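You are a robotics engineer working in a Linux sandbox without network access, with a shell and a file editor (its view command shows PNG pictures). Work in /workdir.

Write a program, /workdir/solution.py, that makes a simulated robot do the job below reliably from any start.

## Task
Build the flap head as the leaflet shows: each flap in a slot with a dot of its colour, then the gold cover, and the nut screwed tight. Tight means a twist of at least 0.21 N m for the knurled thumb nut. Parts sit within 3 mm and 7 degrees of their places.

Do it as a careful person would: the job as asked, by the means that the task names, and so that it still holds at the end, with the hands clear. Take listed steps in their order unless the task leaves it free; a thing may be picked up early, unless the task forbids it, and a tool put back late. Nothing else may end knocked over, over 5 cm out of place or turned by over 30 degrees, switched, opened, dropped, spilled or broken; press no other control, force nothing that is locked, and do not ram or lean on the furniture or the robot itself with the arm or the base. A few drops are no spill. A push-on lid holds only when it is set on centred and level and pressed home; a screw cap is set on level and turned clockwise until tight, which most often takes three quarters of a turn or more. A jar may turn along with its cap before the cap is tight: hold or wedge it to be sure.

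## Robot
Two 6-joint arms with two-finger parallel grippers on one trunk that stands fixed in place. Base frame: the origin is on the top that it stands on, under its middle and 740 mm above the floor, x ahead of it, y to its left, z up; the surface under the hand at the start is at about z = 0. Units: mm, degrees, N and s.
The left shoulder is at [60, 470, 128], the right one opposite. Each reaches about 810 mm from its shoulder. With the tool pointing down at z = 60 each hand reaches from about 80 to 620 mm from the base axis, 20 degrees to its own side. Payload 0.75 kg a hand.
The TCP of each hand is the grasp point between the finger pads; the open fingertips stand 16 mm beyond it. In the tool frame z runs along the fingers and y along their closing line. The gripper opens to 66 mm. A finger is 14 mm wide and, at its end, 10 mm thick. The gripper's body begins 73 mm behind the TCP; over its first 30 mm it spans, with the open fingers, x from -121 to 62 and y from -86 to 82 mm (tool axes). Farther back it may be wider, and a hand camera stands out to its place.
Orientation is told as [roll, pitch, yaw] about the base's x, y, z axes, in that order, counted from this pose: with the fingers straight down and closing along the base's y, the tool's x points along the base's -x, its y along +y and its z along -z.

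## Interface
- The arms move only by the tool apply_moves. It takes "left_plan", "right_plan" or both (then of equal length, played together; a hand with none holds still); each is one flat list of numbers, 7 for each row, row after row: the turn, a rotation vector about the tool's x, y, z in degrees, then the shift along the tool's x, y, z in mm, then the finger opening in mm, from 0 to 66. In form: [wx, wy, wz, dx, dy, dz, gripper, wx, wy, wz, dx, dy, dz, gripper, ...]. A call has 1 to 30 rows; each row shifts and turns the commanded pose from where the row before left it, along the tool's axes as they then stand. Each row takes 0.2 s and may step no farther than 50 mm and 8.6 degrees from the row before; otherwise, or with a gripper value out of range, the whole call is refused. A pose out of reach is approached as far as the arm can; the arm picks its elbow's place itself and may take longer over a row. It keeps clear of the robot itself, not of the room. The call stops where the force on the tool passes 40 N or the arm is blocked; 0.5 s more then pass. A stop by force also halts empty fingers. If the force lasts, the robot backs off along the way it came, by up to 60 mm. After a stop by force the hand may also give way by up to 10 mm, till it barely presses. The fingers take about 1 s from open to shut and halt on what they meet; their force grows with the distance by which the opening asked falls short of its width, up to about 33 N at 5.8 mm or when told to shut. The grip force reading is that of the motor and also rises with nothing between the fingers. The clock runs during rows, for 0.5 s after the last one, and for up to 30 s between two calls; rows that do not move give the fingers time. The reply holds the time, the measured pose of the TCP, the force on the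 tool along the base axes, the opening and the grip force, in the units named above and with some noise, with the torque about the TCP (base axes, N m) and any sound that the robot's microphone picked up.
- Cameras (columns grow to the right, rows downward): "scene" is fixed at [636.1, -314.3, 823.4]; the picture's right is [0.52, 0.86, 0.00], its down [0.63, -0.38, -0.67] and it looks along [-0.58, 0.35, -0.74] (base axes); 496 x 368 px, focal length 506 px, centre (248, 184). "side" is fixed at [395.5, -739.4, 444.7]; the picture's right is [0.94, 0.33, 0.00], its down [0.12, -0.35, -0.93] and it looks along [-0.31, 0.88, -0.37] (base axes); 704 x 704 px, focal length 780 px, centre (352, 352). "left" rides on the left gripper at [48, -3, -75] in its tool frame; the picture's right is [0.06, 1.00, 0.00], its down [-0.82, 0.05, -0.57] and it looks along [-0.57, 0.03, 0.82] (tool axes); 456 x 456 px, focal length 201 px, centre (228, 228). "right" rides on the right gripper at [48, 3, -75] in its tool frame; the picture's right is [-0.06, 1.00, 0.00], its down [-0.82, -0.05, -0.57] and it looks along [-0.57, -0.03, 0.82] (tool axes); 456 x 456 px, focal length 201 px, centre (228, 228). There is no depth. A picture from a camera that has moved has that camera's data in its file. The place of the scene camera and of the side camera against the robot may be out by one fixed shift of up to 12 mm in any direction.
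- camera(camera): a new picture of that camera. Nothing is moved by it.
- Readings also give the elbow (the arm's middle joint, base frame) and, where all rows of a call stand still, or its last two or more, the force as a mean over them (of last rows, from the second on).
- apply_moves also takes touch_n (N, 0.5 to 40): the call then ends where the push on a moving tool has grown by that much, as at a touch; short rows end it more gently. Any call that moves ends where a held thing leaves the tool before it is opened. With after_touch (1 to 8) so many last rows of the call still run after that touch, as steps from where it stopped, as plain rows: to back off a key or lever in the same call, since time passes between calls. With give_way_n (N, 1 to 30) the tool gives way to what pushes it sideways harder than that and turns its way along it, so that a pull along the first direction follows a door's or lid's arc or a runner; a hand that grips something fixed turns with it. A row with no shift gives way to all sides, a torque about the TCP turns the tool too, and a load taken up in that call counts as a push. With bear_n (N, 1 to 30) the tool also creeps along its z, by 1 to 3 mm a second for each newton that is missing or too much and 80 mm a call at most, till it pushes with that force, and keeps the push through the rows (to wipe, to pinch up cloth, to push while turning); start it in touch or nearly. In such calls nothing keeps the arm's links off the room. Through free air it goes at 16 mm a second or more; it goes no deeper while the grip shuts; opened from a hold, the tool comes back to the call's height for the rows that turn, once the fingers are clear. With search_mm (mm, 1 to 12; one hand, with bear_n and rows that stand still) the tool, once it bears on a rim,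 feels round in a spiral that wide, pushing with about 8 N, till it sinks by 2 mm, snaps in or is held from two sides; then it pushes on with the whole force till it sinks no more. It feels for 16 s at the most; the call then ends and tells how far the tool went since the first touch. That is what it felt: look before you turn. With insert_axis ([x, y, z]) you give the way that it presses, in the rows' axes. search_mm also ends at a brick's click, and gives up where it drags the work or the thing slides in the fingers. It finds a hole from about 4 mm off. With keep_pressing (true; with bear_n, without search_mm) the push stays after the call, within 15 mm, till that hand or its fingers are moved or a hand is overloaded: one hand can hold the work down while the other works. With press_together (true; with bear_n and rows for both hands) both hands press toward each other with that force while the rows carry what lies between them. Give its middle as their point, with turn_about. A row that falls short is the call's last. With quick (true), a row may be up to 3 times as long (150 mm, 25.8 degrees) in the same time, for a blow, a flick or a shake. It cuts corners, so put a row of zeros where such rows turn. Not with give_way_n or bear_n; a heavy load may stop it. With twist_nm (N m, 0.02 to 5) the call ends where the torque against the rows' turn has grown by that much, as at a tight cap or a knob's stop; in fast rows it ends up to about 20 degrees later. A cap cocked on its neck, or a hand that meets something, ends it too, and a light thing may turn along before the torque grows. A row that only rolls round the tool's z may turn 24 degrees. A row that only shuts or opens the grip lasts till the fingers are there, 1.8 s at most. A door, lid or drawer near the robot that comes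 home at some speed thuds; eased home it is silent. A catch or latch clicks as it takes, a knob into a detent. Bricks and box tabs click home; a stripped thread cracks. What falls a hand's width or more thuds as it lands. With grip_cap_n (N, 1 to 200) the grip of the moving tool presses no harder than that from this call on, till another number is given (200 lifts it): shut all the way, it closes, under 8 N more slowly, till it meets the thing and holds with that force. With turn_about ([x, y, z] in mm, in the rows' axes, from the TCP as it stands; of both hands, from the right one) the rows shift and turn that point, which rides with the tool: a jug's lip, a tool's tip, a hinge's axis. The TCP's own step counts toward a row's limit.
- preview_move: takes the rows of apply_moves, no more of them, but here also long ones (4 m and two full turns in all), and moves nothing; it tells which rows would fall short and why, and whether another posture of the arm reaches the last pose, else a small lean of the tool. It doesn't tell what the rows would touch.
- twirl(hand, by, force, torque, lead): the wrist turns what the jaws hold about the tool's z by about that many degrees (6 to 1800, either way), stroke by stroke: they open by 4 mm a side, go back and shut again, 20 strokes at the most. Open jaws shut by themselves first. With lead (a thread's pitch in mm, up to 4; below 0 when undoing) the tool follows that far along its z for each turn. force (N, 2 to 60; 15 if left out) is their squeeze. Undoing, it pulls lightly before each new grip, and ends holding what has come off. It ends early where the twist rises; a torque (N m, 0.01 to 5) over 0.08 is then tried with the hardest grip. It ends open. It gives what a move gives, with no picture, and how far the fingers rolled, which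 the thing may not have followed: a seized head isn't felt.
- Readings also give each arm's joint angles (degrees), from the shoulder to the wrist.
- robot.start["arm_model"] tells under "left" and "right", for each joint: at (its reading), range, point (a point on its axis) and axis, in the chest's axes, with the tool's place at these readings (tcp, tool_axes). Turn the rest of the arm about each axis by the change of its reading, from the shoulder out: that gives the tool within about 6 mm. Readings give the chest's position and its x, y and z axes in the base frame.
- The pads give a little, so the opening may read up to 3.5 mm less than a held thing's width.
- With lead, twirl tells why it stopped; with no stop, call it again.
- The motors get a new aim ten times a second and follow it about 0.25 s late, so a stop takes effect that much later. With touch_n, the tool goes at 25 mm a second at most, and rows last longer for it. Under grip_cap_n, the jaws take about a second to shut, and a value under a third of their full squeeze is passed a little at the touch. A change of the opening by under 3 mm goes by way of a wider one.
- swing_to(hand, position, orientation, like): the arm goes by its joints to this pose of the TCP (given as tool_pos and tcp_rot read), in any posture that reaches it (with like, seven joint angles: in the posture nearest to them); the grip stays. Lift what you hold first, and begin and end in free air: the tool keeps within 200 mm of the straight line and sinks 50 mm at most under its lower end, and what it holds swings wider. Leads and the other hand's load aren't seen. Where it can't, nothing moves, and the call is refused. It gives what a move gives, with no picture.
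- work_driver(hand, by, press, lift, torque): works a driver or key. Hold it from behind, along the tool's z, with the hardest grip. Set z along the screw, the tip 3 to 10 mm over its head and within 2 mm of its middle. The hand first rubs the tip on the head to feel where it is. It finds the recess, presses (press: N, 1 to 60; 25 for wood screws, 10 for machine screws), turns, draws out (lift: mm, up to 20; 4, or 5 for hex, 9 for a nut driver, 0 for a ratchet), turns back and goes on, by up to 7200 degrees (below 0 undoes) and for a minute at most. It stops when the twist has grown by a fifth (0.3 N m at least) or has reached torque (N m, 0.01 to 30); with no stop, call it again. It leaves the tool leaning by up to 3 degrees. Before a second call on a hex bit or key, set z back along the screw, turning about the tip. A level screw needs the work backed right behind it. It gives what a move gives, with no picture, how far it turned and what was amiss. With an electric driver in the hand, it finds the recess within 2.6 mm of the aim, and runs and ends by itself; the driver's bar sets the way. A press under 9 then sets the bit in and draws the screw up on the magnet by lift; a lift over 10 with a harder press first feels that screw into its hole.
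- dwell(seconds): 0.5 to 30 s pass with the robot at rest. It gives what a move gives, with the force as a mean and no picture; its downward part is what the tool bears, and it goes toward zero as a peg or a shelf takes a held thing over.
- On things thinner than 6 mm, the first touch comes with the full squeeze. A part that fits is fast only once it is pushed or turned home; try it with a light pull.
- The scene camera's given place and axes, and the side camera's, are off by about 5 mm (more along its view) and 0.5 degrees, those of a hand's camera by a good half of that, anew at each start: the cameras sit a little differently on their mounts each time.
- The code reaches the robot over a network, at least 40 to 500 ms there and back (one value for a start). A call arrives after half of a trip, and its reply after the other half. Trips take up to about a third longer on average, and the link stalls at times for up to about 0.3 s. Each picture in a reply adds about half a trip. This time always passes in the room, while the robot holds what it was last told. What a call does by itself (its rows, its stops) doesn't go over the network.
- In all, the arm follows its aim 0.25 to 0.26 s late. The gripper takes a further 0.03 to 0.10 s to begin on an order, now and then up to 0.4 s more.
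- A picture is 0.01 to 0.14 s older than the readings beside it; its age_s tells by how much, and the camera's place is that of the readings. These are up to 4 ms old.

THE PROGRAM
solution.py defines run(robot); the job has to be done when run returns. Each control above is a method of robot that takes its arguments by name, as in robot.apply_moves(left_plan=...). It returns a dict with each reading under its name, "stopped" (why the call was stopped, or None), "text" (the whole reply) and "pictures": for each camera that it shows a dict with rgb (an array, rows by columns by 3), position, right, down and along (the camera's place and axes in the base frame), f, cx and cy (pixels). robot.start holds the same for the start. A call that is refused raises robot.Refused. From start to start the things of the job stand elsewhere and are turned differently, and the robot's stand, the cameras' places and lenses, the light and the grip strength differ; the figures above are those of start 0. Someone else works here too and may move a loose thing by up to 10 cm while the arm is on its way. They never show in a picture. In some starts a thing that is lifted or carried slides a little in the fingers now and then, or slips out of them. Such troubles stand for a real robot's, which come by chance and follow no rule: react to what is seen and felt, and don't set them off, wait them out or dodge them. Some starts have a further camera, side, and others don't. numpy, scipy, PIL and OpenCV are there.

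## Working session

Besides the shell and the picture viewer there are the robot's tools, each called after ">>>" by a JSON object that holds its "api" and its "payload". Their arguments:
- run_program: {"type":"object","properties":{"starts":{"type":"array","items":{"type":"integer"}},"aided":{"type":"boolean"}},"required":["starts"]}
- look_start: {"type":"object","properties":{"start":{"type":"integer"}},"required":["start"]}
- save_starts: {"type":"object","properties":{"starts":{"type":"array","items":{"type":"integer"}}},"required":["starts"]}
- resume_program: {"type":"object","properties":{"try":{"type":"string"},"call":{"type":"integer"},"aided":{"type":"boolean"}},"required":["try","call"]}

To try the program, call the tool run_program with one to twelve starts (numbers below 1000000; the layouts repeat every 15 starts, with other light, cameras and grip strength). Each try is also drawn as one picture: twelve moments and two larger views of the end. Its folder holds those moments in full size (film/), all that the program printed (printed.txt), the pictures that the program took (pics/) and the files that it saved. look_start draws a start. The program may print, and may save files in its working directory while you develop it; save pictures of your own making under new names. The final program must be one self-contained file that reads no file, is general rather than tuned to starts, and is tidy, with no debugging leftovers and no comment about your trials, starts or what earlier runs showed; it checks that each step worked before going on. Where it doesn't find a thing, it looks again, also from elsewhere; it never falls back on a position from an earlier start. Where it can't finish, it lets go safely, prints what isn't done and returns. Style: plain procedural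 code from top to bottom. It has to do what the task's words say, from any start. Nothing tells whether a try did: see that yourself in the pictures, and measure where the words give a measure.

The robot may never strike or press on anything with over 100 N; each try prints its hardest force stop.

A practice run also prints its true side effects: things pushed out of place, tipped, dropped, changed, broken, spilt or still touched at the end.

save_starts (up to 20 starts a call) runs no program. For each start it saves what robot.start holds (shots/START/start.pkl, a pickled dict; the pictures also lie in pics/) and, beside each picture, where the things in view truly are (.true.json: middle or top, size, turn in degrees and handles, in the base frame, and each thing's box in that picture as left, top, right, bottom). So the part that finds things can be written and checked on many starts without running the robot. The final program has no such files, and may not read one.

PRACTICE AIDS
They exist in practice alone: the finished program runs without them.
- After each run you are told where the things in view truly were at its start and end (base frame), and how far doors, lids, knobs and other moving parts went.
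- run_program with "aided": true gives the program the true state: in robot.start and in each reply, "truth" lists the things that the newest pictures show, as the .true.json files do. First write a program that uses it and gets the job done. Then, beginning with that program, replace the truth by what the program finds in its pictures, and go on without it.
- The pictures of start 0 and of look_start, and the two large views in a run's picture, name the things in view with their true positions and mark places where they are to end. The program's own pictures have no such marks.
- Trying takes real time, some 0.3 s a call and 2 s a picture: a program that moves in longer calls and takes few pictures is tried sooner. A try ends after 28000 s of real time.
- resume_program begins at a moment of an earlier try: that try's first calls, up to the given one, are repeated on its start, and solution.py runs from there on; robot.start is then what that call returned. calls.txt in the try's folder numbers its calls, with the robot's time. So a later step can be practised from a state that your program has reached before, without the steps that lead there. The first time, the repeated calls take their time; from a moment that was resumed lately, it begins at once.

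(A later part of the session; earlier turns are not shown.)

```bash
cd /workdir; cat src/75_handling.py
```

```text
# ---------------------------------------------------------------- picking parts up and setting them in

SLIPS = [(tip, dx, dz) for tip in (0, 6, -6, 12, -12, 18, 25)
         for dx, dz in ((0, 0), (0, -4), (0, -8), (0, 4), (-4, 0), (4, 0))]
ATTEMPTS = 10
FINGERTIP = np.array([(-2.5, 0, 17.2), (6.8, 0, 17.2)])


def hardship(arm, poses, gap):
    """How badly these poses of the tool suit the arm; 1 or more where one of them cannot be taken."""
    worst = 0.0
    for pose in poses:
        joints = joints_for(arm, pose)
        worst = max(worst, np.exp(-(clearance(arm, pose, gap) - 6) / 6), np.exp(-(joints[2] - 24) / 7),
                    np.exp(-(spare_angle(joints - [0, 0, joints[2] - 90, 0, 0, 0]) + 1) / 2))
    return worst


def easiest_yaw(arm, place, heights, gap):
    """The yaw at which the upright hand has the most room over a place, and how hard that is."""
    away = heading(place - SHOULDERS[arm["name"]])
    cost, yaw = min((hardship(arm, [tool_at([*place[:2], z], away + yaw) for z in heights], gap) + (yaw / 400) ** 2,
                     away + yaw) for yaw in range(-165, 166, 15))
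    return yaw, cost


def low_grasp(yaw, lean):
    """The tool's pose over the place that a low thing rests on, with the fingertips just short of that level."""
    pose = tool_at((0, 0, 0), yaw, lean) @ shift(-1, 0, -11)
    return shift(0, 0, 1 - carry(pose, FINGERTIP)[:, 2].min()) @ pose


def low_hardship(arm, pose, opening):
    """How hard it is to bring the open fingers down to this pose along their own line, past the hub."""
    fingers = finger_balls(opening)
    spare = min((to_hub(arm, carry(pose @ shift(0, 0, -back), fingers[:, :3])) - fingers[:, 3]).min()
                for back in (0, 25))
    return max(hardship(arm, [pose, shift(0, 0, 60) @ pose @ shift(0, 0, -40)], opening), np.exp(-(spare + 3) / 4))


def has_failed(job, pose):
    """How often a pick from about this pose of the tool came to nothing."""
    return sum(norm(as_step(inv(other) @ pose)) < 25 for other in job["failed"])


def best_low_grasp(job, arm, thing, yaws, opening):
    """The grasp at which the fingers best reach round a low thing and keep off the hub and all else."""
    slope, options = (thing["pose"] @ inv(stance_of(thing)))[:3, 2], []
    for yaw in yaws:
        for lean in (0, 15, -15, 30, -30, 45):
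            pose = footing(thing) @ low_grasp(yaw, lean)
            crowded = (space_round(arm, carry(pose, finger_balls(opening)[[0, 4], :3])) < 3).sum()
            away = wrap(heading(-pose[:, 0]) - heading(pose[:3, 3] - SHOULDERS[arm["name"]]))
            options.append((low_hardship(arm, pose, opening) + 0.1 * crowded + 0.3 * has_failed(job, pose)
                            + 2 * abs(slope @ pose[:3, 1]) + abs(lean) / 100 + (away / 400) ** 2, yaw, lean))
    log("   low grasp", np.round(min(options), 2))
    return low_grasp(*min(options)[1:])


def seated_bodies(job, arm):
    """The hub and the flaps in it, as bodies that cover a part of a picture."""
    bodies = [prism(ring(HUB_RADIUS + 7, 12), PLATE_TOP + 20, HUB_TOP + 2)]
    bodies += [carry(seat(slot), block(0, FLAP_LENGTH + 4, PAD_HALF + 4, -3, FLAP_HEIGHT + 3))
               for slot in job["filled"]]
    return [carry(arm["hub"], body) for body in bodies]


def find_part(job, arm, view, part):
    """The loose parts of a kind that a picture shows, the likeliest first; a failed pick there counts against one."""
    if part["kind"] in NAMES:
        things = find_flaps(view, part["kind"], seated_bodies(job, arm))
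    else:
        things = [thing for base, near, far in ((HUB_TOP, 20, 70), (0, 48, np.inf))
                  for thing in find_round(view, part, base) if near < norm((thing["pose"] - arm["hub"])[:2, 3]) < far]
    if part is NUT and all(thing["score"] < 0.82 for thing in things):
        things += find_rolling_nut(view, seated_bodies(job, arm))
    for thing in things:
        thing["score"] -= 0.12 * sum(norm(pose[:3, 3] - middle_of(thing)) < 28 for pose in job["failed"])
    return sorted(things, key=lambda thing: -thing["score"])


def seek(job, part, attempt):
    """Looks for loose parts of a kind, with one hand after the other and each attempt from elsewhere.

    Returns an arm and what it found.
    """
    best_arm, best = None, []
    for chosen in ((0, 1), (2, 3, 4)):
        for arm in sorted(job["arms"], key=lambda arm: arm["parked"]):
            take_turn(job, arm)
            for index in chosen:
                view = survey(arm, np.roll(survey_poses(arm), -attempt, 0)[index], index == 0)
                things = [thing for thing in find_part(job, arm, view, part) if arm["side"] * middle_of(thing)[1] > -20]
                log("seek", part["name"], arm["name"], [(t["stance"], round(float(t["score"]), 2), middle_of(t)) for t in things])
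                if things and things[0]["score"] > part["sure"]:
                    return arm, things
                if things and (not best or things[0]["score"] > best[0]["score"]):
                    best_arm, best = arm, things
    if best:
        take_turn(job, best_arm)
    return best_arm, best


def see_held(arm, view, part, held):
    """The pose on the tool of the part that it holds, or None if no such part is seen.

    The part may have slid down in the fingers, or tipped about a point just behind them.
    """
    pivot, best, best_score = carry(inv(held), [0, 0, 4]) + [8, 0, 0], None, 0.0
    for tip, dx, dz in SLIPS:
        guess = arm["pose"] @ held @ shift(*pivot) @ ry(tip) @ shift(*(np.array([dx, 0, dz]) - pivot))
        pose, share = fit_outline(view, guess, part["outline"], part["solids"], [6, 4, 3, 2, 2], guess,
                                  [0.7, 3, 0.7, 1.5, 0.5, 1.5], pivot)
        change = as_step(inv(arm["pose"] @ held @ shift(*pivot)) @ pose @ shift(*pivot))
        score = evidence(view, pose, part["outline"], part["solids"]) - 2 * np.sqrt(norm(change * [1, 0.4, 1, 1, 1, 0.7]))
        if share > 0.45 and score > best_score:
            best, best_score = inv(arm["pose"]) @ pose, score
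            if share > 0.8 and norm(change) < 3 and (tip, dx, dz) == SLIPS[0]:
                break
    return best


def holds(arm, part):
    return -5 < arm["gap"] - part["width"] < 3


def see_again(view, thing):
    """Refines a thing's pose from a closer picture; tells whether it is still there, and in the same stance."""
    before = thing["pose"]
    share = refit(view, thing)
    log("   pick", round(share, 2), as_step(inv(before) @ thing["pose"]))
    if thing["part"] is NUT and thing["stance"] != "rolling" and has_turned_over(view, thing):
        return False
    return share > 0.55


def approach(job, arm, thing, grasp, way):
    """Brings the open fingers round a thing from this side, watching it; tells whether they got there."""
    stance = thing["stance"]
    travel(arm, shift(*(50 * way * [1, 1, 0] + [0, 0, 85])) @ footing(thing) @ grasp)
    for back, within in ((50, 8), (26, 3), (0, 1.5)):
        if not settle(arm, shift(*(back * way)) @ footing(thing) @ grasp, within):
            return False
        view = look(arm)
        if see_again(view, thing):
            continue
        near = [other for other in find_part(job, arm, view, thing["part"])
                if other["stance"] == thing["stance"] == stance and norm(middle_of(other) - middle_of(thing)) < 40]
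        if back < 50 or not near:
            return False
        thing["pose"] = near[0]["pose"]
        if abs(wrap(heading(-arm["pose"][:, 0]) - heading(-(footing(thing) @ grasp)[:, 0]))) > 25:
            return False
        if not settle(arm, shift(*(back * way)) @ footing(thing) @ grasp, within) or not see_again(look(arm), thing):
            return False
    return True


def pick(job, arm, thing, grasp, opening):
    """Picks a thing up, with the grasp given over its footing. Returns its pose on the tool, or None.

    An upright flap is neared from straight above, a low thing along the fingers; from under the flaps it is drawn out.
    """
    low = thing["stance"] == "lying" or thing["part"]["kind"] not in NAMES
    way = -(footing(thing) @ grasp)[:3, 2] if low else np.array([0, 0, 1.0])
    arm["grip"], held = opening, None
    cramped = low and low_hardship(arm, footing(thing) @ grasp, opening) > 3
    if not cramped and approach(job, arm, thing, grasp, way):
        held = inv(arm["pose"]) @ thing["pose"]
        if not set_grip(arm, 0, 2):
            set_grip(arm, 0, 2)
        log("   gap", arm["gap"], arm["reply"][arm["name"] + "_grasp_force"], as_step(inv(stance_of(thing)) @ grasp @ held), arm["pose"][2, 3])
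    outward = (arm["pose"] - arm["hub"])[:3, 3] * [1, 1, 0]
    if norm(outward) < 100 and arm["pose"][2, 3] < HUB_TOP:
        glide(arm, shift(*(outward * (105 / norm(outward) - 1) + [0, 0, 8])) @ arm["pose"])
    rise(arm, max(125, arm["pose"][2, 3] + 40))
    if held is not None and 5 < arm["gap"] < opening - 3:
        return shift(0, -carry(held, thing["part"]["centre"])[1], 0) @ held
    job["failed"].append(footing(thing) @ grasp)
    set_grip(arm, WIDE_OPEN, 4)
    return None


def check_hold(arm, part, held):
    """The pose on the tool of a part that was just lifted, or None; what is not seen as that part is put down."""
    if held is None:
        return None
    seen = see_held(arm, look(arm), part, held) if holds(arm, part) else None
    log("   held", None if seen is None else as_step(inv(held) @ seen), arm["gap"])
    if seen is None:
        put_down(arm, held)
    return seen


def free_place(arm, grasps):
    """A place over which the tool can well take these poses, the first amid bare bench; or None."""
    best, here = (np.inf, None), arm["pose"][:3, 3]
    for pose in [None] + survey_poses(arm):
        if pose is not None:
            survey(arm, pose, False)
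        spots = [spot for spot in BENCH_CELLS[::8, ::8][arm["space"][::8, ::8] > 44]
                 if within_work(spot) and arm["side"] * spot[1] > 0]
        for spot in sorted(spots, key=lambda spot: norm(spot - here))[::1 + len(spots) // 14]:
            for yaw in range(0, 360, 30):
                place = shift(*spot) @ rz(yaw) @ shift(*-grasps[0][:2, 3], 0)
                poses = [shift(0, 0, up) @ place @ grasp for grasp in grasps for up in (0, 90)]
                best = min(best, (hardship(arm, poses, WIDE_OPEN) + norm(spot - here) / 2000, place),
                           key=lambda option: option[0])
        log("   free", len(spots), best[0])
        if best[0] < 0.7:
            break
    return best[1] if best[0] < 1.5 else None


def set_down(arm, pose):
    """Takes the tool to a pose at which what it holds rests on the bench, lets go and draws back."""
    log("PUT DOWN", pose[:3, 3])
    if norm(as_step(inv(placed(pose, [*pose[:2, 3], arm["pose"][2, 3]])) @ arm["pose"])) > 20:
        travel(arm, shift(0, 0, 100) @ pose)
    hover(arm, pose, 16, np.zeros(6))
    for _ in range(2):
        if not lower(arm, arm["pose"][2, 3] - pose[2, 3] + 4) or arm["pose"][2, 3] < pose[2, 3] + 4:
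            break
    set_grip(arm, WIDE_OPEN, 4)
    rise(arm, 125)


def put_down(arm, held, later=()):
    """Sets what the hand holds on bare bench, where these later grasps suit too.

    Held is its footing's pose on the tool, as far as that is known.
    """
    rise(arm, 125)
    if arm["gap"] > 5:
        place = free_place(arm, [inv(held), *later])
        if place is None:
            place = shift(200, arm["side"] * 320, 0) @ rz(heading((arm["pose"] @ held)[:, 0]))
        set_down(arm, place @ inv(held))
    set_grip(arm, WIDE_OPEN, 4)


def pick_to_turn(job, arm, thing, yaws, opening):
    """Picks up a thing that rests the wrong way, with the hand leaning far back at one of these yaws.

    Returns its pose on the tool, or None. Where there is no room for that grip, it is only taken to a free place.
    """
    turning = [low_grasp(yaw, 48) for yaw in yaws]
    costs = [low_hardship(arm, pose, opening) + has_failed(job, pose) for pose in footing(thing) @ turning]
    log("TURN", thing["stance"], middle_of(thing), min(costs))
    if min(costs) < 1:
        return pick(job, arm, thing, turning[np.argmin(costs)], opening)
    held = pick(job, arm, thing, best_low_grasp(job, arm, thing, {*yaws, 0, 90, 180, 270}, opening), opening)
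    if held is not None:
        put_down(arm, held @ inv(stance_of(thing)), turning[:1])
    return None


def see_both(job, arm, part, held):
    """Updates the hub from a new picture and returns the held part's pose on the tool; None if one is not seen."""
    for _ in range(2):
        if not holds(arm, part):
            break
        view = look(arm)
        seen = see_held(arm, view, part, held)
        if seen is not None:
            view["hidden_by"] = view["hidden_by"] + moved_solids(arm["pose"] @ seen, part["solids"])
            hub, share = fit_hub(job, view, arm["hub"])
            log("   hub", round(share, 2), as_step(shift(0, 0, -HUB_TOP) @ inv(arm["hub"]) @ hub @ shift(0, 0, HUB_TOP)), as_step(inv(held) @ seen))
            if share > 0.5:
                arm["hub"] = hub
                return seen
        log("   BOTH FAILED", seen is None)
        glide(arm, shift(0, 0, 10) @ arm["pose"] @ shift(-10, 0, 0))
    return None


def offset(arm, held, place):
    """Where the held part is, along the base's axes, from a place that is given in the hub's frame."""
    return (arm["pose"] @ held)[:3, 3] - (arm["hub"] @ place)[:3, 3]


def has_entered(arm, part, held, mouth, depth):
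    miss = offset(arm, held, mouth)
    log("   land", miss, arm["reply"][arm["name"] + "_ft_force"], arm["reply"]["stopped"])
    return holds(arm, part) and miss[2] < -depth and norm(miss[:2]) < 3.5


def on_rim(arm, held, mouth):
    """A part that rests on the rim is at the rim's height: this moves it there along the line of sight."""
    sight = held[:3, 3] - arm["mount"][:3, 3]
    return shift(*(-0.8 * sight * offset(arm, held, mouth)[2].clip(-3, 3) / (arm["pose"][2, :3] @ sight))) @ held


def enter(job, arm, part, held, mouth, depth):
    """Brings the held part in past the pose, in the hub's frame, at which it meets a rim; it can go this deep.

    Returns its last known pose on the tool and whether it went in.
    """
    seen, trim = see_both(job, arm, part, held), np.zeros(6)
    if seen is not None:
        trim = 0.7 * hover(arm, arm["hub"] @ mouth @ inv(seen), 12, trim)
        held, seen = seen, see_both(job, arm, part, seen)
    for attempt, outward in enumerate((0, 0, 0.6, -0.6, 0, 0.3, -0.3)):
        aimed = mouth @ shift(outward, 0, 0)
        if seen is None or hardship(arm, [arm["hub"] @ aimed @ inv(seen)], arm["gap"]) > 3:
            break
        held = seen
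        for tolerance in (0.4, 0.45, 0.5, 0.6, 0.7):
            trim = trim + 0.5 * hover(arm, arm["hub"] @ aimed @ inv(held), 6, trim)
            log("   hover", offset(arm, held, aimed))
            if norm(offset(arm, held, aimed)[:2]) < tolerance:
                break
        touched = lower(arm, offset(arm, held, mouth)[2] + 8)
        if has_entered(arm, part, held, mouth, 3):
            return held, True
        if attempt > 2 and touched and holds(arm, part):
            feel_for_hole(arm)
            if has_entered(arm, part, held, mouth, 0.7 * depth):
                return held, True
        seen = see_both(job, arm, part, held)
        if seen is not None and has_entered(arm, part, seen, mouth, 4):
            return seen, True
        if seen is not None and touched and offset(arm, seen, mouth)[2] < 5:
            log("   rim", offset(arm, seen, mouth), offset(arm, on_rim(arm, seen, mouth), mouth))
            seen = on_rim(arm, seen, mouth)
    return held if seen is None else seen, False


def push_home(arm, held, home):
    """Pushes the held part down to its place in the hub's frame; returns how far above it the part stays."""
    nudge(arm, shift(0, 0, -offset(arm, held, home)[2] - 1.5) @ arm["pose"])
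    for _ in range(3):
        log("   home", offset(arm, held, home), arm["reply"][arm["name"] + "_ft_force"], arm["reply"]["stopped"])
        if offset(arm, held, home)[2] < 2 or upward_force(arm) > 20:
            break
        nudge(arm, shift(0, 0, -3) @ arm["pose"])
    return offset(arm, held, home)[2]


def view_hub(arm, place):
    """Takes the hand where its camera sees a place on the hub at a slant, from the side."""
    centre, options = arm["hub"][:3, 3], []
    for yaw in range(0, 360, 15):
        pose = tool_at(carry(shift(*centre) @ rz(yaw), [-110, 0, 150]), yaw, 25)
        facing = -carry(rz(yaw), [1, 0, 0])[:2] @ (place - centre)[:2] / max(norm((place - centre)[:2]), 1)
        options.append((hardship(arm, [pose], WIDE_OPEN + 40) + 0.2 * abs(facing - 0.4), yaw, pose))
    rise(arm, 135)
    travel(arm, min(options)[2])


def sits_in_place(job, arm, part, home):
    """Looks whether a part sits at its place in the hub's frame.

    Returns how far above it the part is, or None if its outline is not found, and whether it is there at all.
    """
    view = look(arm)
    hub, share = fit_hub(job, view, arm["hub"])
    hub = hub if share > 0.5 else arm["hub"]
    place = hub @ home
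    view["hidden_by"] = view["hidden_by"] + moved_solids(shift(0, 0, -2) @ hub, hub_scene(job["filled"])[1])
    fits = [fit_outline(view, shift(0, 0, up) @ place, part["outline"], part["solids"], [4, 3, 2, 2],
                        shift(0, 0, up) @ place, [1, 1.5, 2, 0.7, 0.7, 1.5], part["middle"])
            for up in (0, 5, 10, 16, 23)]
    pose, share = max(fits, key=lambda fit: fit[1] + 0.15 * (fit is fits[0]))
    miss = carry(inv(place) @ pose, part["middle"]) - part["middle"]
    height = miss[2] if share > 0.5 and norm(miss[:2]) < 3 else None
    if height is not None:
        place = pose
    log("   sits", round(share, 2), miss, shows_pad(view, part["kind"], place) if part["kind"] in NAMES else has_its_colour(view, part, place))
    if part["kind"] in NAMES:
        return height, shows_pad(view, part["kind"], place) or height is not None and share > 0.75
    return height, height is not None and has_its_colour(view, part, place)


def check_seat(job, arm, part, home):
    """Whether a part is at its place at all, and whether it is right down; in doubt it is also seen from the side."""
    height, there = sits_in_place(job, arm, part, home)
    if not there or height is None or height > 2.5:
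        view_hub(arm, carry(arm["hub"] @ home, part["middle"]))
        height, there_too = sits_in_place(job, arm, part, home)
        there = there or there_too
    return there, there and height is not None and height < 2.5


def press_down(job, spot):
    """Presses with shut fingers on a spot in the hub's frame, from 25 mm above it. Returns the arm that did it."""
    arm = min(job["arms"], key=lambda arm: norm(arm["hub"][:3, 3] - SHOULDERS[arm["name"]]))
    poses = [tool_at(carry(arm["hub"], spot), yaw) @ shift(*-FINGERTIP.mean(0)) for yaw in range(0, 360, 30)]
    pose = min(poses, key=lambda pose: low_hardship(arm, shift(0, 0, 8) @ pose, 0))
    log("PRESS", arm["name"], heading(-pose[:, 0]))
    take_turn(job, arm)
    rise(arm, 135)
    set_grip(arm, 0)
    if travel(arm, shift(0, 0, 50) @ pose) and settle(arm, shift(0, 0, 25) @ pose):
        glide(arm, shift(0, 0, -5) @ pose, False, 5, touch_n=20)
    rise(arm, 135)
    set_grip(arm, WIDE_OPEN, 4)
    return arm


def is_seated(job, arm, part, home, spots):
    """Tells whether a part is at its place; where it is not seen to be right down, it is pressed at these spots."""
    there, down = check_seat(job, arm, part, home)
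    for spot in spots:
        if there and not down:
            arm = press_down(job, carry(home, spot))
            there, down = check_seat(job, arm, part, home)
    return there
```

```bash
cd /workdir; cat src/80_flaps.py src/85_cover_nut.py src/90_run.py; cat tmp/d.sh; cat tmp/ed.py
```

```text
# ---------------------------------------------------------------- the flaps

END_GRIP = 56.0  # the opening for a flap that is gripped by its ends


def flap_grasp(lean, spin):
    """The tool's pose in a flap's frame: on the pad, far enough out for the fingers to clear the hub."""
    depth, sin, cos = 5 - 0.13 * max(lean - 15, 0), np.sin(np.radians(lean)), np.cos(np.radians(lean))
    back = (depth + 11.8 * sin) / (cos - 0.288 * sin)
    return tool_at((12.5 + (11.8 + 0.288 * back) * cos + back * sin, 0, FLAP_HEIGHT - depth), 0, lean) @ rz(spin)


def best_grasp(arm, flap, slot):
    """The cost and the grasp that suit both the place where a flap stands and its slot.

    The camera sees more with the hand unspun, so the spun hand serves where the other cannot.
    """
    options = []
    for spin in (0, 180):
        for lean in range(-15, 31, 5):
            grasp = flap_grasp(lean, spin)
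            hard = max(hardship(arm, [shift(0, 0, up) @ flap @ grasp for up in (0, 45, 110)], 30),
                       hardship(arm, [shift(0, 0, up) @ arm["hub"] @ seat(slot) @ grasp for up in (0, 30, 65)], 20))
            options.append((hard + ((lean - 10) / 60) ** 2 + spin / 500, grasp))
    return min(options, key=lambda option: option[0])


def stand_up(job, arm, flap):
    """Turns a lying flap upright: gripped by its ends with the hand leaning back, set down leaning forward."""
    held = pick_to_turn(job, arm, flap, (90, 270), END_GRIP)
    if held is not None:
        put_down(arm, held @ shift(0, 0, FLAP_HEIGHT) @ rx(180) if held[2, 2] > 0 else held, [flap_grasp(10, 0)])


def fetch_flap(job, arm, flaps, slot):
    """Picks up the standing flap that is easiest to take to a slot. Returns its pose on the tool, or None."""
    options = []
    for flap in flaps:
        if flap["stance"] == "upright":
            cost, grasp = best_grasp(arm, footing(flap), slot)
            options.append((cost - flap["score"] + 0.3 * has_failed(job, footing(flap) @ grasp), flap, grasp))
    if not options:
        stand_up(job, arm, flaps[0])
        return None
    cost, flap, grasp = min(options, key=lambda option: option[0])
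    log("SLOT", slot, flap["part"]["name"], middle_of(flap), "cost", round(cost + flap["score"], 2), as_step(inv(DOWN) @ grasp)[:3])
    return check_hold(arm, flap["part"], pick(job, arm, flap, grasp, 32))


def insert_flap(job, arm, part, held, slot):
    """Slides the held flap into its slot and lets go. If it will not go in, or jams, it is put down: then False."""
    mouth = shift(0, 0, FLAP_HEIGHT) @ seat(slot)
    spun = inv(held)[0, 0] > 0
    travel(arm, arm["hub"] @ mouth @ shift(-55 * spun, 0, 35 + 10 * spun) @ inv(held))
    held, entered = enter(job, arm, part, held, mouth, FLAP_HEIGHT)
    if not entered or push_home(arm, held, seat(slot)) > 7:
        rise(arm, 125)
        if holds(arm, part):
            put_down(arm, held)
            return False
    set_grip(arm, 21, 2)
    rise(arm, 125)
    set_grip(arm, WIDE_OPEN)
    return True


def fit_flap(job, slot):
    """Fills a slot with a flap of its dot's colour; tells whether that worked."""
    part = FLAPS[job["colours"][slot]]
    for attempt in range(ATTEMPTS):
        arm, flaps = seek(job, part, attempt)
        if not flaps:
            break
        held = fetch_flap(job, arm, flaps, slot)
        if held is None or not insert_flap(job, arm, part, held, slot):
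            continue
        if is_seated(job, arm, part, seat(slot), [(3, 0, FLAP_HEIGHT), (5, 0, FLAP_HEIGHT)]):
            job["filled"].append(slot)
            return True
    return False


# ---------------------------------------------------------------- the cover and the nut

TIGHT, TIGHTEN_TO = 0.21, 0.36
PITCH, STROKE_END = 1.5, 155.0
NUT_GRIP = 48.0  # the opening round the nut


def sits_firmly(part, held):
    """Whether a round part lies level in the fingers, and deep enough in them to be carried."""
    return held[2, 2] < -0.985 and carry(inv(held), FINGERTIP)[:, 2].min() < part["height"] - 5


def tip_nut(job, arm, nut):
    """Gives the nut a quarter turn: from upside down onto its rim, or from its rim onto its collar."""
    rolling = nut["stance"] == "rolling"
    held = pick_to_turn(job, arm, nut, [90] if rolling else range(0, 360, 30), NUT_GRIP)
    if held is not None:
        lean, height, then = (-22, 14, 0) if rolling else (-42, NUT["width"] / 2, 48)
        middle = placed(inv(tool_at((0, 0, 0), 0, lean)), carry(held, NUT["middle"]))
        put_down(arm, middle @ shift(0, 0, -height), [low_grasp(0, then)])


def fetch_round(job, arm, thing, opening):
    """Picks the cover or the nut up by its rim. Returns its pose on the tool, or None.

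    If it rests the wrong way, has slid in the fingers or could only be taken at a slant, it is set down anew.
    """
    part, held = thing["part"], None
    if thing["stance"] == "upright":
        grasp = best_low_grasp(job, arm, thing, range(0, 360, 15), opening)
        log("FETCH", part["name"], middle_of(thing))
        held = pick(job, arm, thing, grasp, opening)
    if thing["stance"] != "upright":
        tip_nut(job, arm, thing)
    if held is None:
        return None
    held = check_hold(arm, part, held @ rz(heading(-inv(held)[:, 0])))
    if held is None or sits_firmly(part, held):
        return held
    place = footing(thing) @ rz(heading(-grasp[:, 0]))
    if grasp[2, 2] < -0.99 and place[2, 3] < 4 and to_hub(arm, place[None, :3, 3])[0] > 60:
        set_down(arm, place @ inv(held))
    else:
        put_down(arm, held)
    return None


def over_stud(job, arm, part, held, depth):
    """Sets the held cover or nut on the stud's tip. If it will not go on, it is put down: then None.

    Returns its pose on the tool as if it were not turned on the hub.
    """
    yaw = easiest_yaw(arm, arm["hub"][:3, 3], (95, 160), WIDE_OPEN)[0]
    turned = rz(yaw - heading(arm["hub"][:, 0]))
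    mouth = shift(0, 0, STUD_TOP) @ turned
    travel(arm, arm["hub"] @ mouth @ shift(part["width"] / 2 + 8, 0, 28) @ inv(held))
    held, entered = enter(job, arm, part, held, mouth, depth)
    if holds(arm, part) and not entered:
        put_down(arm, held)
        return None
    return held @ inv(turned)


def fit_cover(job):
    """Lays the cover over the stud on the flaps; tells whether that worked."""
    for attempt in range(ATTEMPTS):
        arm, covers = seek(job, COVER, attempt)
        if not covers:
            break
        held = fetch_round(job, arm, covers[0], WIDE_OPEN)
        if held is not None:
            held = over_stud(job, arm, COVER, held, STUD_TOP - COVER_SEAT[2, 3])
        if held is None:
            continue
        if holds(arm, COVER):
            push_home(arm, held, COVER_SEAT)
        set_grip(arm, WIDE_OPEN, 4)
        rise(arm, 135)
        if is_seated({**job, "covered": True}, arm, COVER, COVER_SEAT, ring(18, 2, COVER["height"])):
            job["covered"] = True
            break
    return job["covered"]


def twist(arm):
    """The torque that the wrist's motor gives, clockwise from above."""
    return float(-read_pose(arm["name"], arm["reply"])[:3, 2] @ arm["reply"][arm["name"] + "_ft_torque"])


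def roll_to(arm, angle, sink=0.0, rows=1, **options):
    """Turns the last joint to this angle while the hand sinks a little."""
    change = joints_for(arm, shift(0, 0, -sink) @ arm["pose"]) - joints_for(arm, arm["pose"])
    change[5] = angle - arm["aim"][5]
    return play(arm, [arm["aim"] + change * (k + 1) / rows for k in range(rows)], rest=1, **options)


def over_nut(arm, height):
    """The upright tool on the stud's axis, rolled as it is now."""
    return tool_at(carry(arm["hub"], [0, 0, height]), heading(-arm["pose"][:, 0]))


def grip_nut_anew(arm, angle, height):
    """Opens, rolls back to this angle and shuts round the nut. Returns the friction of the wrist."""
    set_grip(arm, NUT_GRIP)
    if norm(as_step(inv(over_nut(arm, arm["pose"][2, 3])) @ arm["pose"])) > 6:
        log("   OFF CENTRE")
        rise(arm, height + 30)
        settle(arm, over_nut(arm, height + 30), 2.0)
        glide(arm, over_nut(arm, height + 2))
    roll_to(arm, angle, arm["pose"][2, 3] - height - 2)
    friction = abs(twist(arm))
    settle(arm, over_nut(arm, height), 2.0, 3)
    set_grip(arm, 0)
    return friction


def run_down(arm, friction):
    """Turns the nut through one stroke, in short pieces. Tells whether it still runs freely."""
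    while arm["aim"][5] < STROKE_END - 1:
        angle = min(arm["aim"][5] + 31, STROKE_END)
        done = roll_to(arm, angle, PITCH * 31 / 360, 10, twist_nm=0.15)
        log("      turned", round(arm["joints"][5]), round(twist(arm), 2), arm["pose"][:3, 3], arm["gap"])
        if not done or twist(arm) > friction + 0.13:
            return False
    return True


def tighten(arm, friction):
    """Turns on in small steps till the nut resists enough. Returns the greatest twist that it took."""
    greatest = 0.0
    for _ in range(30):
        if greatest > TIGHTEN_TO or not roll_to(arm, arm["aim"][5] + 1.5):
            break
        greatest = max(greatest, twist(arm) - friction)
    log("   tight", arm["joints"][5], greatest, friction)
    return greatest


def screw_nut(arm):
    """Runs the nut down stroke by stroke and tightens it; tells whether it is tight."""
    frictions, free, tight = [], True, False
    for _ in range(16):
        frictions.append(grip_nut_anew(arm, -STROKE_END if free else -30, NUT_SEAT[2, 3] + 22 + 1.5 * free))
        log("   stroke", free, arm["pose"][:3, 3], arm["gap"], frictions[-1])
        if not holds(arm, NUT):
            break
        if free:
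            free = run_down(arm, np.median(frictions))
        elif tighten(arm, np.median(frictions)) > TIGHT + 0.05:
            tight = True
            break
        else:
            free = True
    set_grip(arm, NUT_GRIP)
    rise(arm, 140)
    return tight


def start_nut(arm, held):
    """Presses the held nut lightly on the stud and, if the tool is upright, turns it into the thread.

    Tells whether it is on the stud then; if not, it is put down.
    """
    lower(arm, 2.5)
    if norm(arm["pose"][:2, 2]) < 0.07:
        run_down(arm, 0.12)
    miss = offset(arm, held, shift(0, 0, STUD_TOP))
    log("   started", miss)
    if miss[2] < -2 and norm(miss[:2]) < 6:
        return True
    put_down(arm, held)
    return False


def fit_nut(job):
    """Screws the nut down on the cover; tells whether it is tight there."""
    there = False
    for attempt in range(ATTEMPTS):
        if not there:
            arm, nuts = seek(job, NUT, attempt)
            if not nuts:
                break
            held = fetch_round(job, arm, nuts[0], NUT_GRIP)
            if held is not None:
                held = over_stud(job, arm, NUT, held, 6)
            if held is None:
                continue
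            there = holds(arm, NUT) and start_nut(arm, held)
        tight = there and screw_nut(arm)
        set_grip(arm, WIDE_OPEN, 4)
        rise(arm, 140)
        there, down = check_seat(job, arm, NUT, NUT_SEAT)
        if tight and down:
            job["tight"] = True
            break
    return job["tight"]


# ---------------------------------------------------------------- the job

def build(job):
    """Does the leaflet's steps in their order, and stops at one that does not work."""
    for arm in job["arms"]:
        if not find_bearings(job, arm):
            print("The hub was not found.")
            return
        log("bearings", arm["name"], arm["offsets"], as_step(arm["hub"])[2:5], job["colours"])
    for colour in NAMES:
        for slot in range(9):
            if job["colours"][slot] == colour and not fit_flap(job, slot):
                return
    if fit_cover(job):
        fit_nut(job)


def run(robot):
    job = {"arms": [make_arm(robot, name) for name in ("left", "right")], "turn": None, "readings": [],
           "failed": [], "filled": [], "covered": False, "tight": False}
    try:
        build(job)
    except robot.Refused as refusal:
        print("A move was refused:", refusal)
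    for arm in job["arms"]:
        if arm["grip"] == 0:
            put_down(arm, inv(tool_at((0, 0, 22), 0)))
        park(arm)
    missing = [name for name, done in ((f"{9 - len(job['filled'])} of the flaps", len(job["filled"]) == 9),
                                       ("the cover", job["covered"]), ("the nut", job["tight"])) if not done]
    print("Not done: " + ", ".join(missing) + "." if missing else "The flap head is built and its nut is tight.")
#!/bin/bash
cd /workdir; python tmp/r.py $1 ${2:-400} | grep -v -E "^   (S[0-9]|Fcover) c=0.[0-9]+: (slid[^ ]* )?v+ L (H[0-9.]* )+ok( -)*$"
def edit(p,*pairs):
    p='/workdir/src/'+p
    s=open(p).read()
    for a,b in pairs:
        if isinstance(a,tuple):
            i=s.index(a[0]);j=s.index(a[1],i) if a[1] else len(s); s=s[:i]+b+s[j:]
        else:
            assert a in s,(p,a); s=s.replace(a,b)
    open(p,'w').write(s)
```

```bash
cd /workdir; ls runs | tail -12; for d in runs/036_*; do echo "== $d"; grep -n -A8 "PUT DOWN" $d/log.txt | sed 's/\[view [0-9]* t=[0-9]*\]//g' | cut -c1-170 | grep -E "PUT DOWN|lower|fix aim" ; done
```

```text
035_start10
035_start12
035_start13
035_start2
035_start4
035_start7
036_start10
036_start12
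036_start13
036_start2
036_start4
036_start7
== runs/036_start10
18:PUT DOWN [ 96.   204.    23.94]
19-      lower 2.5 [-0.18 -0.49 -2.75] 2.5
20-      lower 4.9 [-0.68  0.44 -5.01] 2.9
21-      lower 7.4 [-0.47 -0.05 -7.76] 2.7
22-      lower 9.9 [ -0.5    0.58 -10.59] 3.5
23-      lower 12.4 [  0.02   0.65 -12.88] 2.0
24-      lower 14.8 [ -0.17   0.62 -15.46] 3.5
25-      lower 17.3 [  0.12   0.3  -17.68] 3.6
26-      lower 19.8 [ -0.11   0.46 -19.27] 6.9
81:PUT DOWN [144.   204.    20.27]
82-      lower 2.3 [ 0.29 -0.13 -2.75] 1.9
83-      lower 4.7 [ 0.62 -0.35 -5.06] 4.2
84-      lower 7.0 [ 0.1   0.24 -7.51] 2.5
85-      lower 9.3 [ 0.31  0.05 -9.42] 3.0
86-      lower 11.6 [  0.43   0.02 -11.9 ] 3.4
87-      lower 14.0 [  0.05   0.71 -13.62] 3.3
88-      lower 16.3 [ -0.05   0.41 -16.38] 3.6
89-      lower 18.6 [ -0.07   0.7  -18.06] 3.6
101:PUT DOWN [192.   252.    19.21]
102-      lower 2.3 [ 0.4   0.69 -2.52] 3.3
103-      lower 4.7 [ 1.    0.33 -4.45] 2.3
104-      lower 7.0 [ 0.75  0.65 -6.85] 3.1
105-      lower 9.3 [ 0.85  0.51 -9.13] 2.8
106-      lower 11.6 [  1.08   0.31 -11.44] 4.1
107-      lower 14.0 [  1.1    0.33 -14.03] 2.9
108-      lower 16.3 [  1.13   0.25 -16.05] 2.5
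109-      lower 18.6 [  0.77   0.61 -18.44] 3.0
== runs/036_start12
12:PUT DOWN [120.   180.    23.01]
13-      lower 2.5 [ 0.16 -0.27 -2.66] 3.0
14-      lower 4.9 [ 0.04 -0.38 -5.  ] 3.0
15-      lower 7.4 [ 0.49  0.35 -7.49] 2.8
16-      lower 9.8 [ 0.19  0.06 -9.96] 2.7
17-      lower 12.3 [  0.26   0.69 -13.03] 2.4
18-      lower 14.7 [  0.63  -0.18 -14.88] 2.4
19-      lower 17.2 [  0.63  -0.18 -17.51] 3.2
20-      lower 19.6 [  1.22  -0.31 -17.62] 10.3
30:PUT DOWN [  0.   204.    17.18]
31-      lower 2.3 [ 0.09 -0.17 -2.1 ] 2.9
32-      lower 4.6 [ 0.17  0.04 -4.09] 3.2
33-      lower 7.0 [ 0.16 -0.34 -6.18] 2.7
34-      lower 9.3 [ 0.34 -0.14 -9.28] 2.8
35-      lower 11.6 [  0.17  -0.45 -11.4 ] 2.9
36-      lower 13.9 [  0.72   0.06 -13.23] 2.7
37-      lower 16.2 [  0.61  -0.23 -15.31] 2.4
38-      lower 18.6 [  0.25  -0.08 -18.82] 2.4
49:PUT DOWN [ 96.   204.    17.16]
50-      lower 2.5 [ 0.07  0.3  -2.72] 3.0
51-      lower 5.0 [ 0.06  0.24 -4.6 ] 2.1
52-      lower 7.6 [ 0.06  0.11 -7.52] 3.0
53-      lower 10.1 [ 0.05  0.11 -9.33] 2.9
54-      lower 12.6 [  0.03   0.99 -13.02] 2.1
55-      lower 15.1 [  0.21   0.01 -15.11] 3.3
56-      lower 17.7 [ -0.09   0.51 -16.82] 3.9
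57-      lower 20.2 [ -0.08   0.39 -16.91] 10.7
66:PUT DOWN [ 96.   276.    16.96]
67-      lower 2.5 [-0.02  0.51 -2.28] 2.8
68-      lower 5.1 [ 0.1   0.13 -4.88] 2.6
69-      lower 7.6 [-0.03  0.71 -7.82] 2.3
70-      lower 10.1 [ -0.04   0.59 -10.32] 3.2
71-      lower 12.6 [ -0.06   1.09 -12.66] 3.1
72-      lower 15.2 [  0.01   0.7  -15.3 ] 2.6
73-      lower 17.7 [  0.03   0.58 -16.09] 12.7
74-      lower 20.2 [ -0.56  -0.69 -17.6 ] 19.9
83:PUT DOWN [ 96.   228.    22.06]
84-      lower 2.5 [ 0.48  0.12 -2.01] 2.6
85-      lower 4.9 [ 0.25  0.61 -4.88] 2.6
86-      lower 7.4 [ 0.15  0.41 -6.92] 2.5
87-      lower 9.8 [  0.23   0.08 -10.04] 3.0
88-      lower 12.3 [  0.11   0.52 -11.97] 2.5
89-      lower 14.8 [  0.29   0.01 -14.44] 2.5
90-      lower 17.2 [  0.53   0.32 -17.07] 4.9
91-      lower 19.7 [  0.62   0.33 -17.08] 10.0
104:PUT DOWN [144.   204.    19.76]
105-      lower 2.4 [ 0.15  0.62 -3.46] 2.0
106-      lower 4.8 [ 0.27 -0.09 -4.36] 2.8
107-      lower 7.1 [ 0.35 -0.39 -7.48] 2.3
108-      lower 9.5 [ 0.24  0.28 -9.91] 2.9
109-      lower 11.9 [  0.4    0.32 -12.38] 2.2
110-      lower 14.3 [  0.21   0.48 -14.57] 2.3
111-      lower 16.7 [  0.38   0.2  -16.88] 6.2
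112-      lower 19.1 [  0.67  -0.01 -17.08] 14.4
== runs/036_start13
14:PUT DOWN [ 96.   204.    23.63]
15-      lower 2.6 [ 0.31 -0.63 -2.93] 2.7
16-      lower 5.1 [ 0.06 -0.23 -4.82] 3.4
17-      lower 7.7 [ 0.39 -0.2  -7.98] 3.0
18-      lower 10.3 [  0.4    0.27 -11.13] 2.3
19-      lower 12.9 [  0.64  -0.16 -12.79] 2.6
20-      lower 15.4 [  1.03  -0.59 -15.71] 2.6
21-      lower 18.0 [  1.08  -0.9  -18.1 ] 2.3
22-      lower 20.6 [  1.08  -0.83 -18.73] 7.6
38:PUT DOWN [ 72.   204.    17.63]
39-      lower 2.4 [ 0.27 -0.36 -2.44] 3.2
40-      lower 4.9 [ 0.2  -0.33 -4.51] 2.7
41-      lower 7.3 [ 0.22  0.12 -6.71] 2.9
42-      lower 9.8 [ 0.3  -0.5  -9.17] 2.5
43-      lower 12.2 [  0.73  -0.7  -12.35] 2.8
44-      lower 14.6 [  0.77  -0.73 -14.45] 3.1
45-      lower 17.1 [  0.34  -0.37 -16.32] 2.9
46-      lower 19.5 [  0.44  -1.   -16.96] 11.7
64:PUT DOWN [ 96.   204.    22.11]
65-      lower 2.6 [ 0.11  0.14 -3.44] 3.1
66-      lower 5.1 [ 0.07 -0.06 -5.28] 2.8
67-      lower 7.7 [ 0.4  -0.48 -8.1 ] 2.6
68-      lower 10.3 [ -0.1    0.45 -11.11] 2.5
69-      lower 12.8 [  0.05   0.24 -12.84] 2.5
70-      lower 15.4 [  0.54  -0.22 -15.68] 2.5
71-      lower 18.0 [  0.38  -0.3  -17.85] 3.0
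72-      lower 20.5 [  0.69  -0.57 -20.7 ] 3.2
102:PUT DOWN [ 72.   252.    20.97]
103-      lower 2.4 [ 0.07 -0.34 -1.69] 2.7
104-      lower 4.9 [ 0.08  0.02 -4.69] 3.3
105-      lower 7.3 [-0.31  0.22 -7.32] 3.6
106-      lower 9.8 [ 0.02  0.07 -9.23] 3.3
107-      lower 12.2 [  0.57  -0.72 -12.09] 2.9
108-      lower 14.7 [  0.22  -0.36 -13.93] 2.7
109-      lower 17.1 [  0.68  -0.79 -16.87] 2.7
110-      lower 19.6 [  0.43  -0.87 -17.67] 12.9
120:PUT DOWN [ 24.   204.    17.57]
121-      lower 2.5 [ 0.13  0.56 -2.05] 3.0
122-      lower 5.0 [ 0.03  0.08 -4.3 ] 2.6
123-      lower 7.5 [ 0.1   0.34 -7.8 ] 2.5
124-      lower 10.0 [ 0.64  0.42 -9.82] 2.7
125-      lower 12.5 [  0.52   0.12 -12.39] 3.3
126-      lower 15.0 [  0.7    0.52 -15.68] 3.0
127-      lower 17.5 [  0.6    0.14 -16.48] 7.9
128-      lower 20.0 [  0.31  -0.17 -16.7 ] 13.9
== runs/036_start2
14:PUT DOWN [144.   204.    23.27]
15-      lower 2.5 [ 0.05  0.58 -3.21] 2.7
16-      lower 4.9 [ 0.05  0.3  -4.85] 2.7
17-      lower 7.4 [ 0.28  0.29 -7.36] 2.9
18-      lower 9.8 [ 0.32  0.34 -9.27] 2.8
19-      lower 12.3 [ -0.3    0.65 -11.73] 3.3
20-      lower 14.7 [ -0.3    0.69 -13.92] 1.6
21-      lower 17.2 [  0.02   0.57 -15.54] 4.3
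22-      lower 19.6 [ -0.05  -0.09 -16.68] 8.2
38:PUT DOWN [144.   252.    17.62]
39-      lower 2.4 [-0.22  0.2  -2.76] 3.6
40-      lower 4.9 [ 0.25  0.02 -6.12] 2.3
41-      lower 7.3 [-0.3   0.89 -9.23] 2.4
42-      lower 9.7 [ -0.64   0.5  -10.91] 2.1
43-      lower 12.1 [ -0.61   0.25 -14.16] 3.0
44-      lower 14.6 [ -1.12   0.79 -16.15] 2.2
45-      lower 17.0 [ -0.88   0.45 -17.68] 10.6
46-      lower 19.4 [ -0.88   0.34 -17.68] 14.1
64:PUT DOWN [168.   180.    24.23]
65-      lower 2.4 [-0.06 -0.1  -2.86] 1.6
66-      lower 4.8 [ 0.24 -0.06 -5.18] 2.6
67-      lower 7.2 [ 0.11  0.18 -8.19] 2.2
68-      lower 9.6 [  0.24  -0.23 -10.4 ] 2.1
69-      lower 11.9 [ -0.33  -1.21 -12.86] 1.5
70-      lower 14.3 [ -0.8   -0.32 -15.18] 3.7
71-      lower 16.7 [ -0.87  -0.13 -17.38] 2.1
72-      lower 19.1 [ -0.57  -0.18 -18.13] 6.4
81:PUT DOWN [168.   228.    18.51]
82-      lower 2.4 [ 0.    0.12 -1.78] 2.7
83-      lower 4.8 [ 0.02  0.01 -4.35] 2.5
84-      lower 7.1 [ 0.25 -0.43 -6.77] 2.4
85-      lower 9.5 [ 0.54 -0.29 -8.9 ] 3.1
86-      lower 11.9 [  0.5   -0.41 -11.67] 1.7
87-      lower 14.3 [  0.72  -0.9  -14.28] 3.4
88-      lower 16.7 [  0.56  -0.84 -16.14] 3.2
89-      lower 19.0 [  0.56  -0.52 -17.24] 11.0
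105:PUT DOWN [168.   228.    22.63]
106-      lower 2.5 [-0.05 -0.09 -3.32] 2.5
107-      lower 5.0 [-0.5   0.18 -5.77] 2.6
108-      lower 7.6 [-0.55  0.3  -8.05] 3.1
109-      lower 10.1 [ -0.55   1.11 -10.47] 2.9
110-      lower 12.6 [ -0.46   0.81 -13.93] 2.3
111-      lower 15.1 [ -0.22   0.47 -16.41] 3.4
112-      lower 17.6 [ -0.24   0.36 -16.42] 9.8
113-      lower 20.2 [  2.41   0.2  -19.3 ] 10.4
126:PUT DOWN [144.   276.    16.66]
127-      lower 2.5 [ 0.21  0.05 -3.51] 3.3
128-      lower 5.1 [ 0.35 -0.28 -4.99] 3.3
129-      lower 7.6 [-0.4   0.37 -8.27] 2.0
130-      lower 10.2 [ -0.79  -0.41 -10.51] 2.7
131-      lower 12.7 [ -0.82  -0.09 -13.08] 2.7
132-      lower 15.3 [ -0.44  -0.72 -15.47] 6.0
133-      lower 17.8 [ -0.42  -0.79 -15.54] 15.2
== runs/036_start4
17:PUT DOWN [  0.   276.    18.57]
18-      lower 2.4 [-0.05 -0.34 -2.47] 2.9
19-      lower 4.7 [ 0.22 -0.03 -5.07] 2.3
20-      lower 7.1 [-0.05 -0.49 -7.62] 3.3
21-      lower 9.5 [  0.14  -0.02 -10.06] 2.1
22-      lower 11.8 [  0.02  -0.73 -12.07] 2.5
23-      lower 14.2 [ -0.15  -0.82 -14.65] 2.7
24-      lower 16.6 [ -0.14  -0.96 -15.15] 14.7
25-      lower 18.9 [ -0.13  -1.01 -15.43] 24.2
35:PUT DOWN [216.   252.    22.75]
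36-   fix aim after: stopped in row 1 (left hand): the held thing left the tool; the commanded pose is now the measured one
37-      lower 2.6 [ 0.4 -0.7 -0.7] 1.4
38-      lower 5.2 [ 1.19 -1.9  -2.43] 3.0
39-      lower 2.6 [-0.01  0.03 -1.6 ] 3.7
40-      lower 5.2 [ 0.02  0.21 -3.58] 2.8
41-      lower 7.8 [-0.03  0.42 -5.78] 3.7
42-      lower 10.4 [ 0.1   0.5  -9.21] 3.3
43-      lower 13.0 [  0.13  -0.01 -11.58] 3.0
107:PUT DOWN [168.   300.    22.76]
108-      lower 2.5 [ 0.01  0.17 -0.14] 3.8
109-      lower 5.0 [ 0.09  0.46 -0.24] 2.7
110-      lower 7.4 [ 0.25  0.6  -0.32] 3.0
111-      lower 2.5 [ 0.01  0.2  -0.1 ] 2.7
112-      lower 4.9 [ 0.09  0.39 -0.19] 2.0
113-      lower 7.4 [ 0.23  0.49 -0.26] 2.9
126:PUT DOWN [216.   300.    18.07]
127-      lower 2.4 [-0.15  0.4  -2.57] 2.5
128-      lower 4.8 [ 0.28 -0.3  -5.12] 2.8
129-      lower 7.3 [-0.1   0.01 -7.09] 3.5
130-      lower 9.7 [-0.42  0.59 -8.91] 3.4
131-      lower 12.1 [ -0.81   0.89 -11.42] 2.3
132-      lower 14.5 [ -0.58   0.59 -13.52] 3.0
133-      lower 16.9 [ -0.62   0.88 -16.18] 2.8
134-      lower 19.3 [ -0.82   1.05 -16.68] 13.6
== runs/036_start7
13:PUT DOWN [ 192.   -228.     22.07]
14-      lower 2.5 [ 0.16  0.26 -2.74] 2.0
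15-      lower 5.1 [-0.13 -0.06 -5.4 ] 1.9
16-      lower 7.6 [-0.13 -0.05 -7.5 ] 2.5
17-      lower 10.1 [  0.05   0.2  -10.62] 2.5
18-      lower 12.6 [ -0.78  -0.11 -13.13] 2.1
19-      lower 15.2 [ -0.48   0.06 -15.94] 3.1
20-      lower 17.7 [ -0.48   0.17 -17.72] 4.7
21-      lower 20.2 [ -0.57   0.24 -17.73] 11.2
33:PUT DOWN [ 240.  -228.    21.8]
34-      lower 2.4 [-0.64 -0.02 -2.53] 2.8
35-      lower 4.9 [-0.26  0.55 -5.23] 3.6
36-      lower 7.3 [-0.69  0.23 -6.98] 3.1
37-      lower 9.8 [-0.43  0.79 -9.71] 3.8
38-      lower 12.2 [ -0.25   0.91 -12.15] 2.3
39-      lower 14.7 [ -0.89   0.86 -15.13] 3.2
40-      lower 17.1 [ -1.21   0.23 -17.25] 3.8
41-      lower 19.6 [ -0.34   0.83 -17.28] 11.3
54:PUT DOWN [ 192.   -276.     16.64]
55-      lower 2.4 [-0.29 -0.04 -1.96] 3.3
56-      lower 4.8 [-0.19  0.44 -4.05] 2.3
57-      lower 7.2 [-0.28  0.16 -7.1 ] 2.9
58-      lower 9.5 [ -0.32   0.1  -10.16] 3.2
59-      lower 11.9 [ -0.64  -0.4  -11.84] 1.8
60-      lower 14.3 [ -0.86  -0.71 -13.78] 3.2
61-      lower 16.7 [ -0.36  -0.43 -14.72] 8.5
62-      lower 19.1 [  0.11   0.17 -15.63] 13.5
```

```bash
cd /workdir; for d in runs/036_*; do echo "== $d"; grep -n -i -B2 "force" $d/calls.txt | grep -i -B2 "stop" | cut -c1-260 | head -20; grep -n -B3 -A1 "fix aim" $d/log.txt | cut -c1-220 | head -30;  done; head -20 runs/036_start2/calls.txt | cut -c1-200
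```

```text
== runs/036_start10
1:   fix aim after: None
2:      [view 0 t=6]      [view 1 t=10]      [view 2 t=14]      [view 3 t=20]   fix aim after: None
3-      [view 4 t=30]      [view 5 t=34]      [view 6 t=38]      [view 7 t=44]      [view 8 t=48]seek nut right []
--
61-TURN rolling [  90.06 -213.95   15.96] 1.3921915386796049
62-   low grasp [0.13 0.   0.  ]
63-      [view 47 t=974]   pick 0.69 [ 0.41 -6.39 -0.01  0.47 -4.5  -4.08]
64:   fix aim after: stopped in row 4 (right hand): the force on the tool passed its limit at 44 N (the readings are from after the stop); the commanded pose is now the measured one
65-      [view 48 t=988]seek nut right [('upright', 0.63, array([ 145.05, -152.77,   14.09])), ('rolling', 0.5, array([  91.21, -213.32,   16.01]))]
== runs/036_start12
1:   fix aim after: None
2:      [view 0 t=6]      [view 1 t=10]      [view 2 t=15]      [view 3 t=20]   fix aim after: None
3-      [view 4 t=30]      [view 5 t=34]      [view 6 t=39]      [view 7 t=44]      [view 8 t=48]      [view 9 t=54]      [view 10 t=58]seek nut right []
== runs/036_start13
1:   fix aim after: None
2:      [view 0 t=6]      [view 1 t=9]      [view 2 t=14]      [view 3 t=19]   fix aim after: None
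3-      [view 4 t=28]      [view 5 t=32]      [view 6 t=36]      [view 7 t=42]      [view 8 t=46]seek nut right [('upright', 0.65, array([169.18, -30.57,  80.98]))]
--
44-      lower 14.6 [  0.77  -0.73 -14.45] 3.1
45-      lower 17.1 [  0.34  -0.37 -16.32] 2.9
46-      lower 19.5 [  0.44  -1.   -16.96] 11.7
47:   fix aim after: stopped in row 1 (left hand): the force on the tool passed its limit at 50 N (the readings are from after the stop); the commanded pose is now the measured one
48-=========== now recover
--
126-      lower 15.0 [  0.7    0.52 -15.68] 3.0
127-      lower 17.5 [  0.6    0.14 -16.48] 7.9
128-      lower 20.0 [  0.31  -0.17 -16.7 ] 13.9
129:   fix aim after: stopped in row 1 (left hand): the force on the tool passed its limit at 49 N (the readings are from after the stop); the commanded pose is now the measured one
130-      [view 62 t=1115]seek nut left [('upright', 0.88, array([ 27.07, 201.71,  11.48]))]
== runs/036_start2
1:   fix aim after: None
2:      [view 0 t=6]      [view 1 t=11]      [view 2 t=16]      [view 3 t=22]   fix aim after: None
3-      [view 4 t=34]      [view 5 t=39]      [view 6 t=44]      [view 7 t=50]      [view 8 t=55]seek nut right []
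--
45-      lower 17.0 [ -0.88   0.45 -17.68] 10.6
46-      lower 19.4 [ -0.88   0.34 -17.68] 14.1
47-      lower 21.8 [ -0.72   0.19 -17.77] 25.4
48:   fix aim after: stopped in row 1 (left hand): the force on the tool passed its limit at 61 N (the readings are from after the stop); the commanded pose is now the measured one
49-=========== now recover
== runs/036_start4
1:   fix aim after: None
2:      [view 0 t=6]      [view 1 t=11]      [view 2 t=16]      [view 3 t=23]   fix aim after: None
3-      [view 4 t=34]      [view 5 t=39]      [view 6 t=45]      [view 7 t=51]      [view 8 t=57]seek nut right []
--
33-   free 66 0.7013296730135472
34-      [view 21 t=268]   free 69 0.2997722132308794
35-PUT DOWN [216.   252.    22.75]
36:   fix aim after: stopped in row 1 (left hand): the held thing left the tool; the commanded pose is now the measured one
37-      lower 2.6 [ 0.4 -0.7 -0.7] 1.4
--
87-      [view 26 t=390]   pick 0.94 [ 0.07  0.13 -0.01 -0.07  0.47  0.34]
88-   face upright 52 30
89-   gap 29.9 33.0 [ 0.12  0.04 -0.45  0.85  0.48  0.25] 17.86794249827173
90:   fix aim after: stopped in row 7 (left hand): the held thing left the tool; the commanded pose is now the measured one
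91-=========== now recover
== runs/036_start7
1:   fix aim after: None
2:      [view 0 t=6]      [view 1 t=11]      [view 2 t=16]      [view 3 t=22]   fix aim after: None
3-      [view 4 t=33]      [view 5 t=38]      [view 6 t=42]      [view 7 t=48]      [view 8 t=53]seek nut right [('upright', 0.91, array([ 148.21, -247.44,   12.42]))]
1 1.6 s swing_to
2 4.9 s apply_moves
3 6.2 s dwell
4 6.6 s camera
5 9.6 s apply_moves
6 10.9 s dwell
7 11.3 s camera
8 14.7 s apply_moves
9 16.1 s dwell
10 16.5 s camera
11 21.0 s apply_moves
12 22.3 s dwell
13 22.8 s camera
14 27.8 s apply_moves
15 28.9 s swing_to
16 32.2 s apply_moves
17 33.6 s dwell
18 33.9 s camera
19 37.3 s apply_moves
20 38.6 s dwell
```

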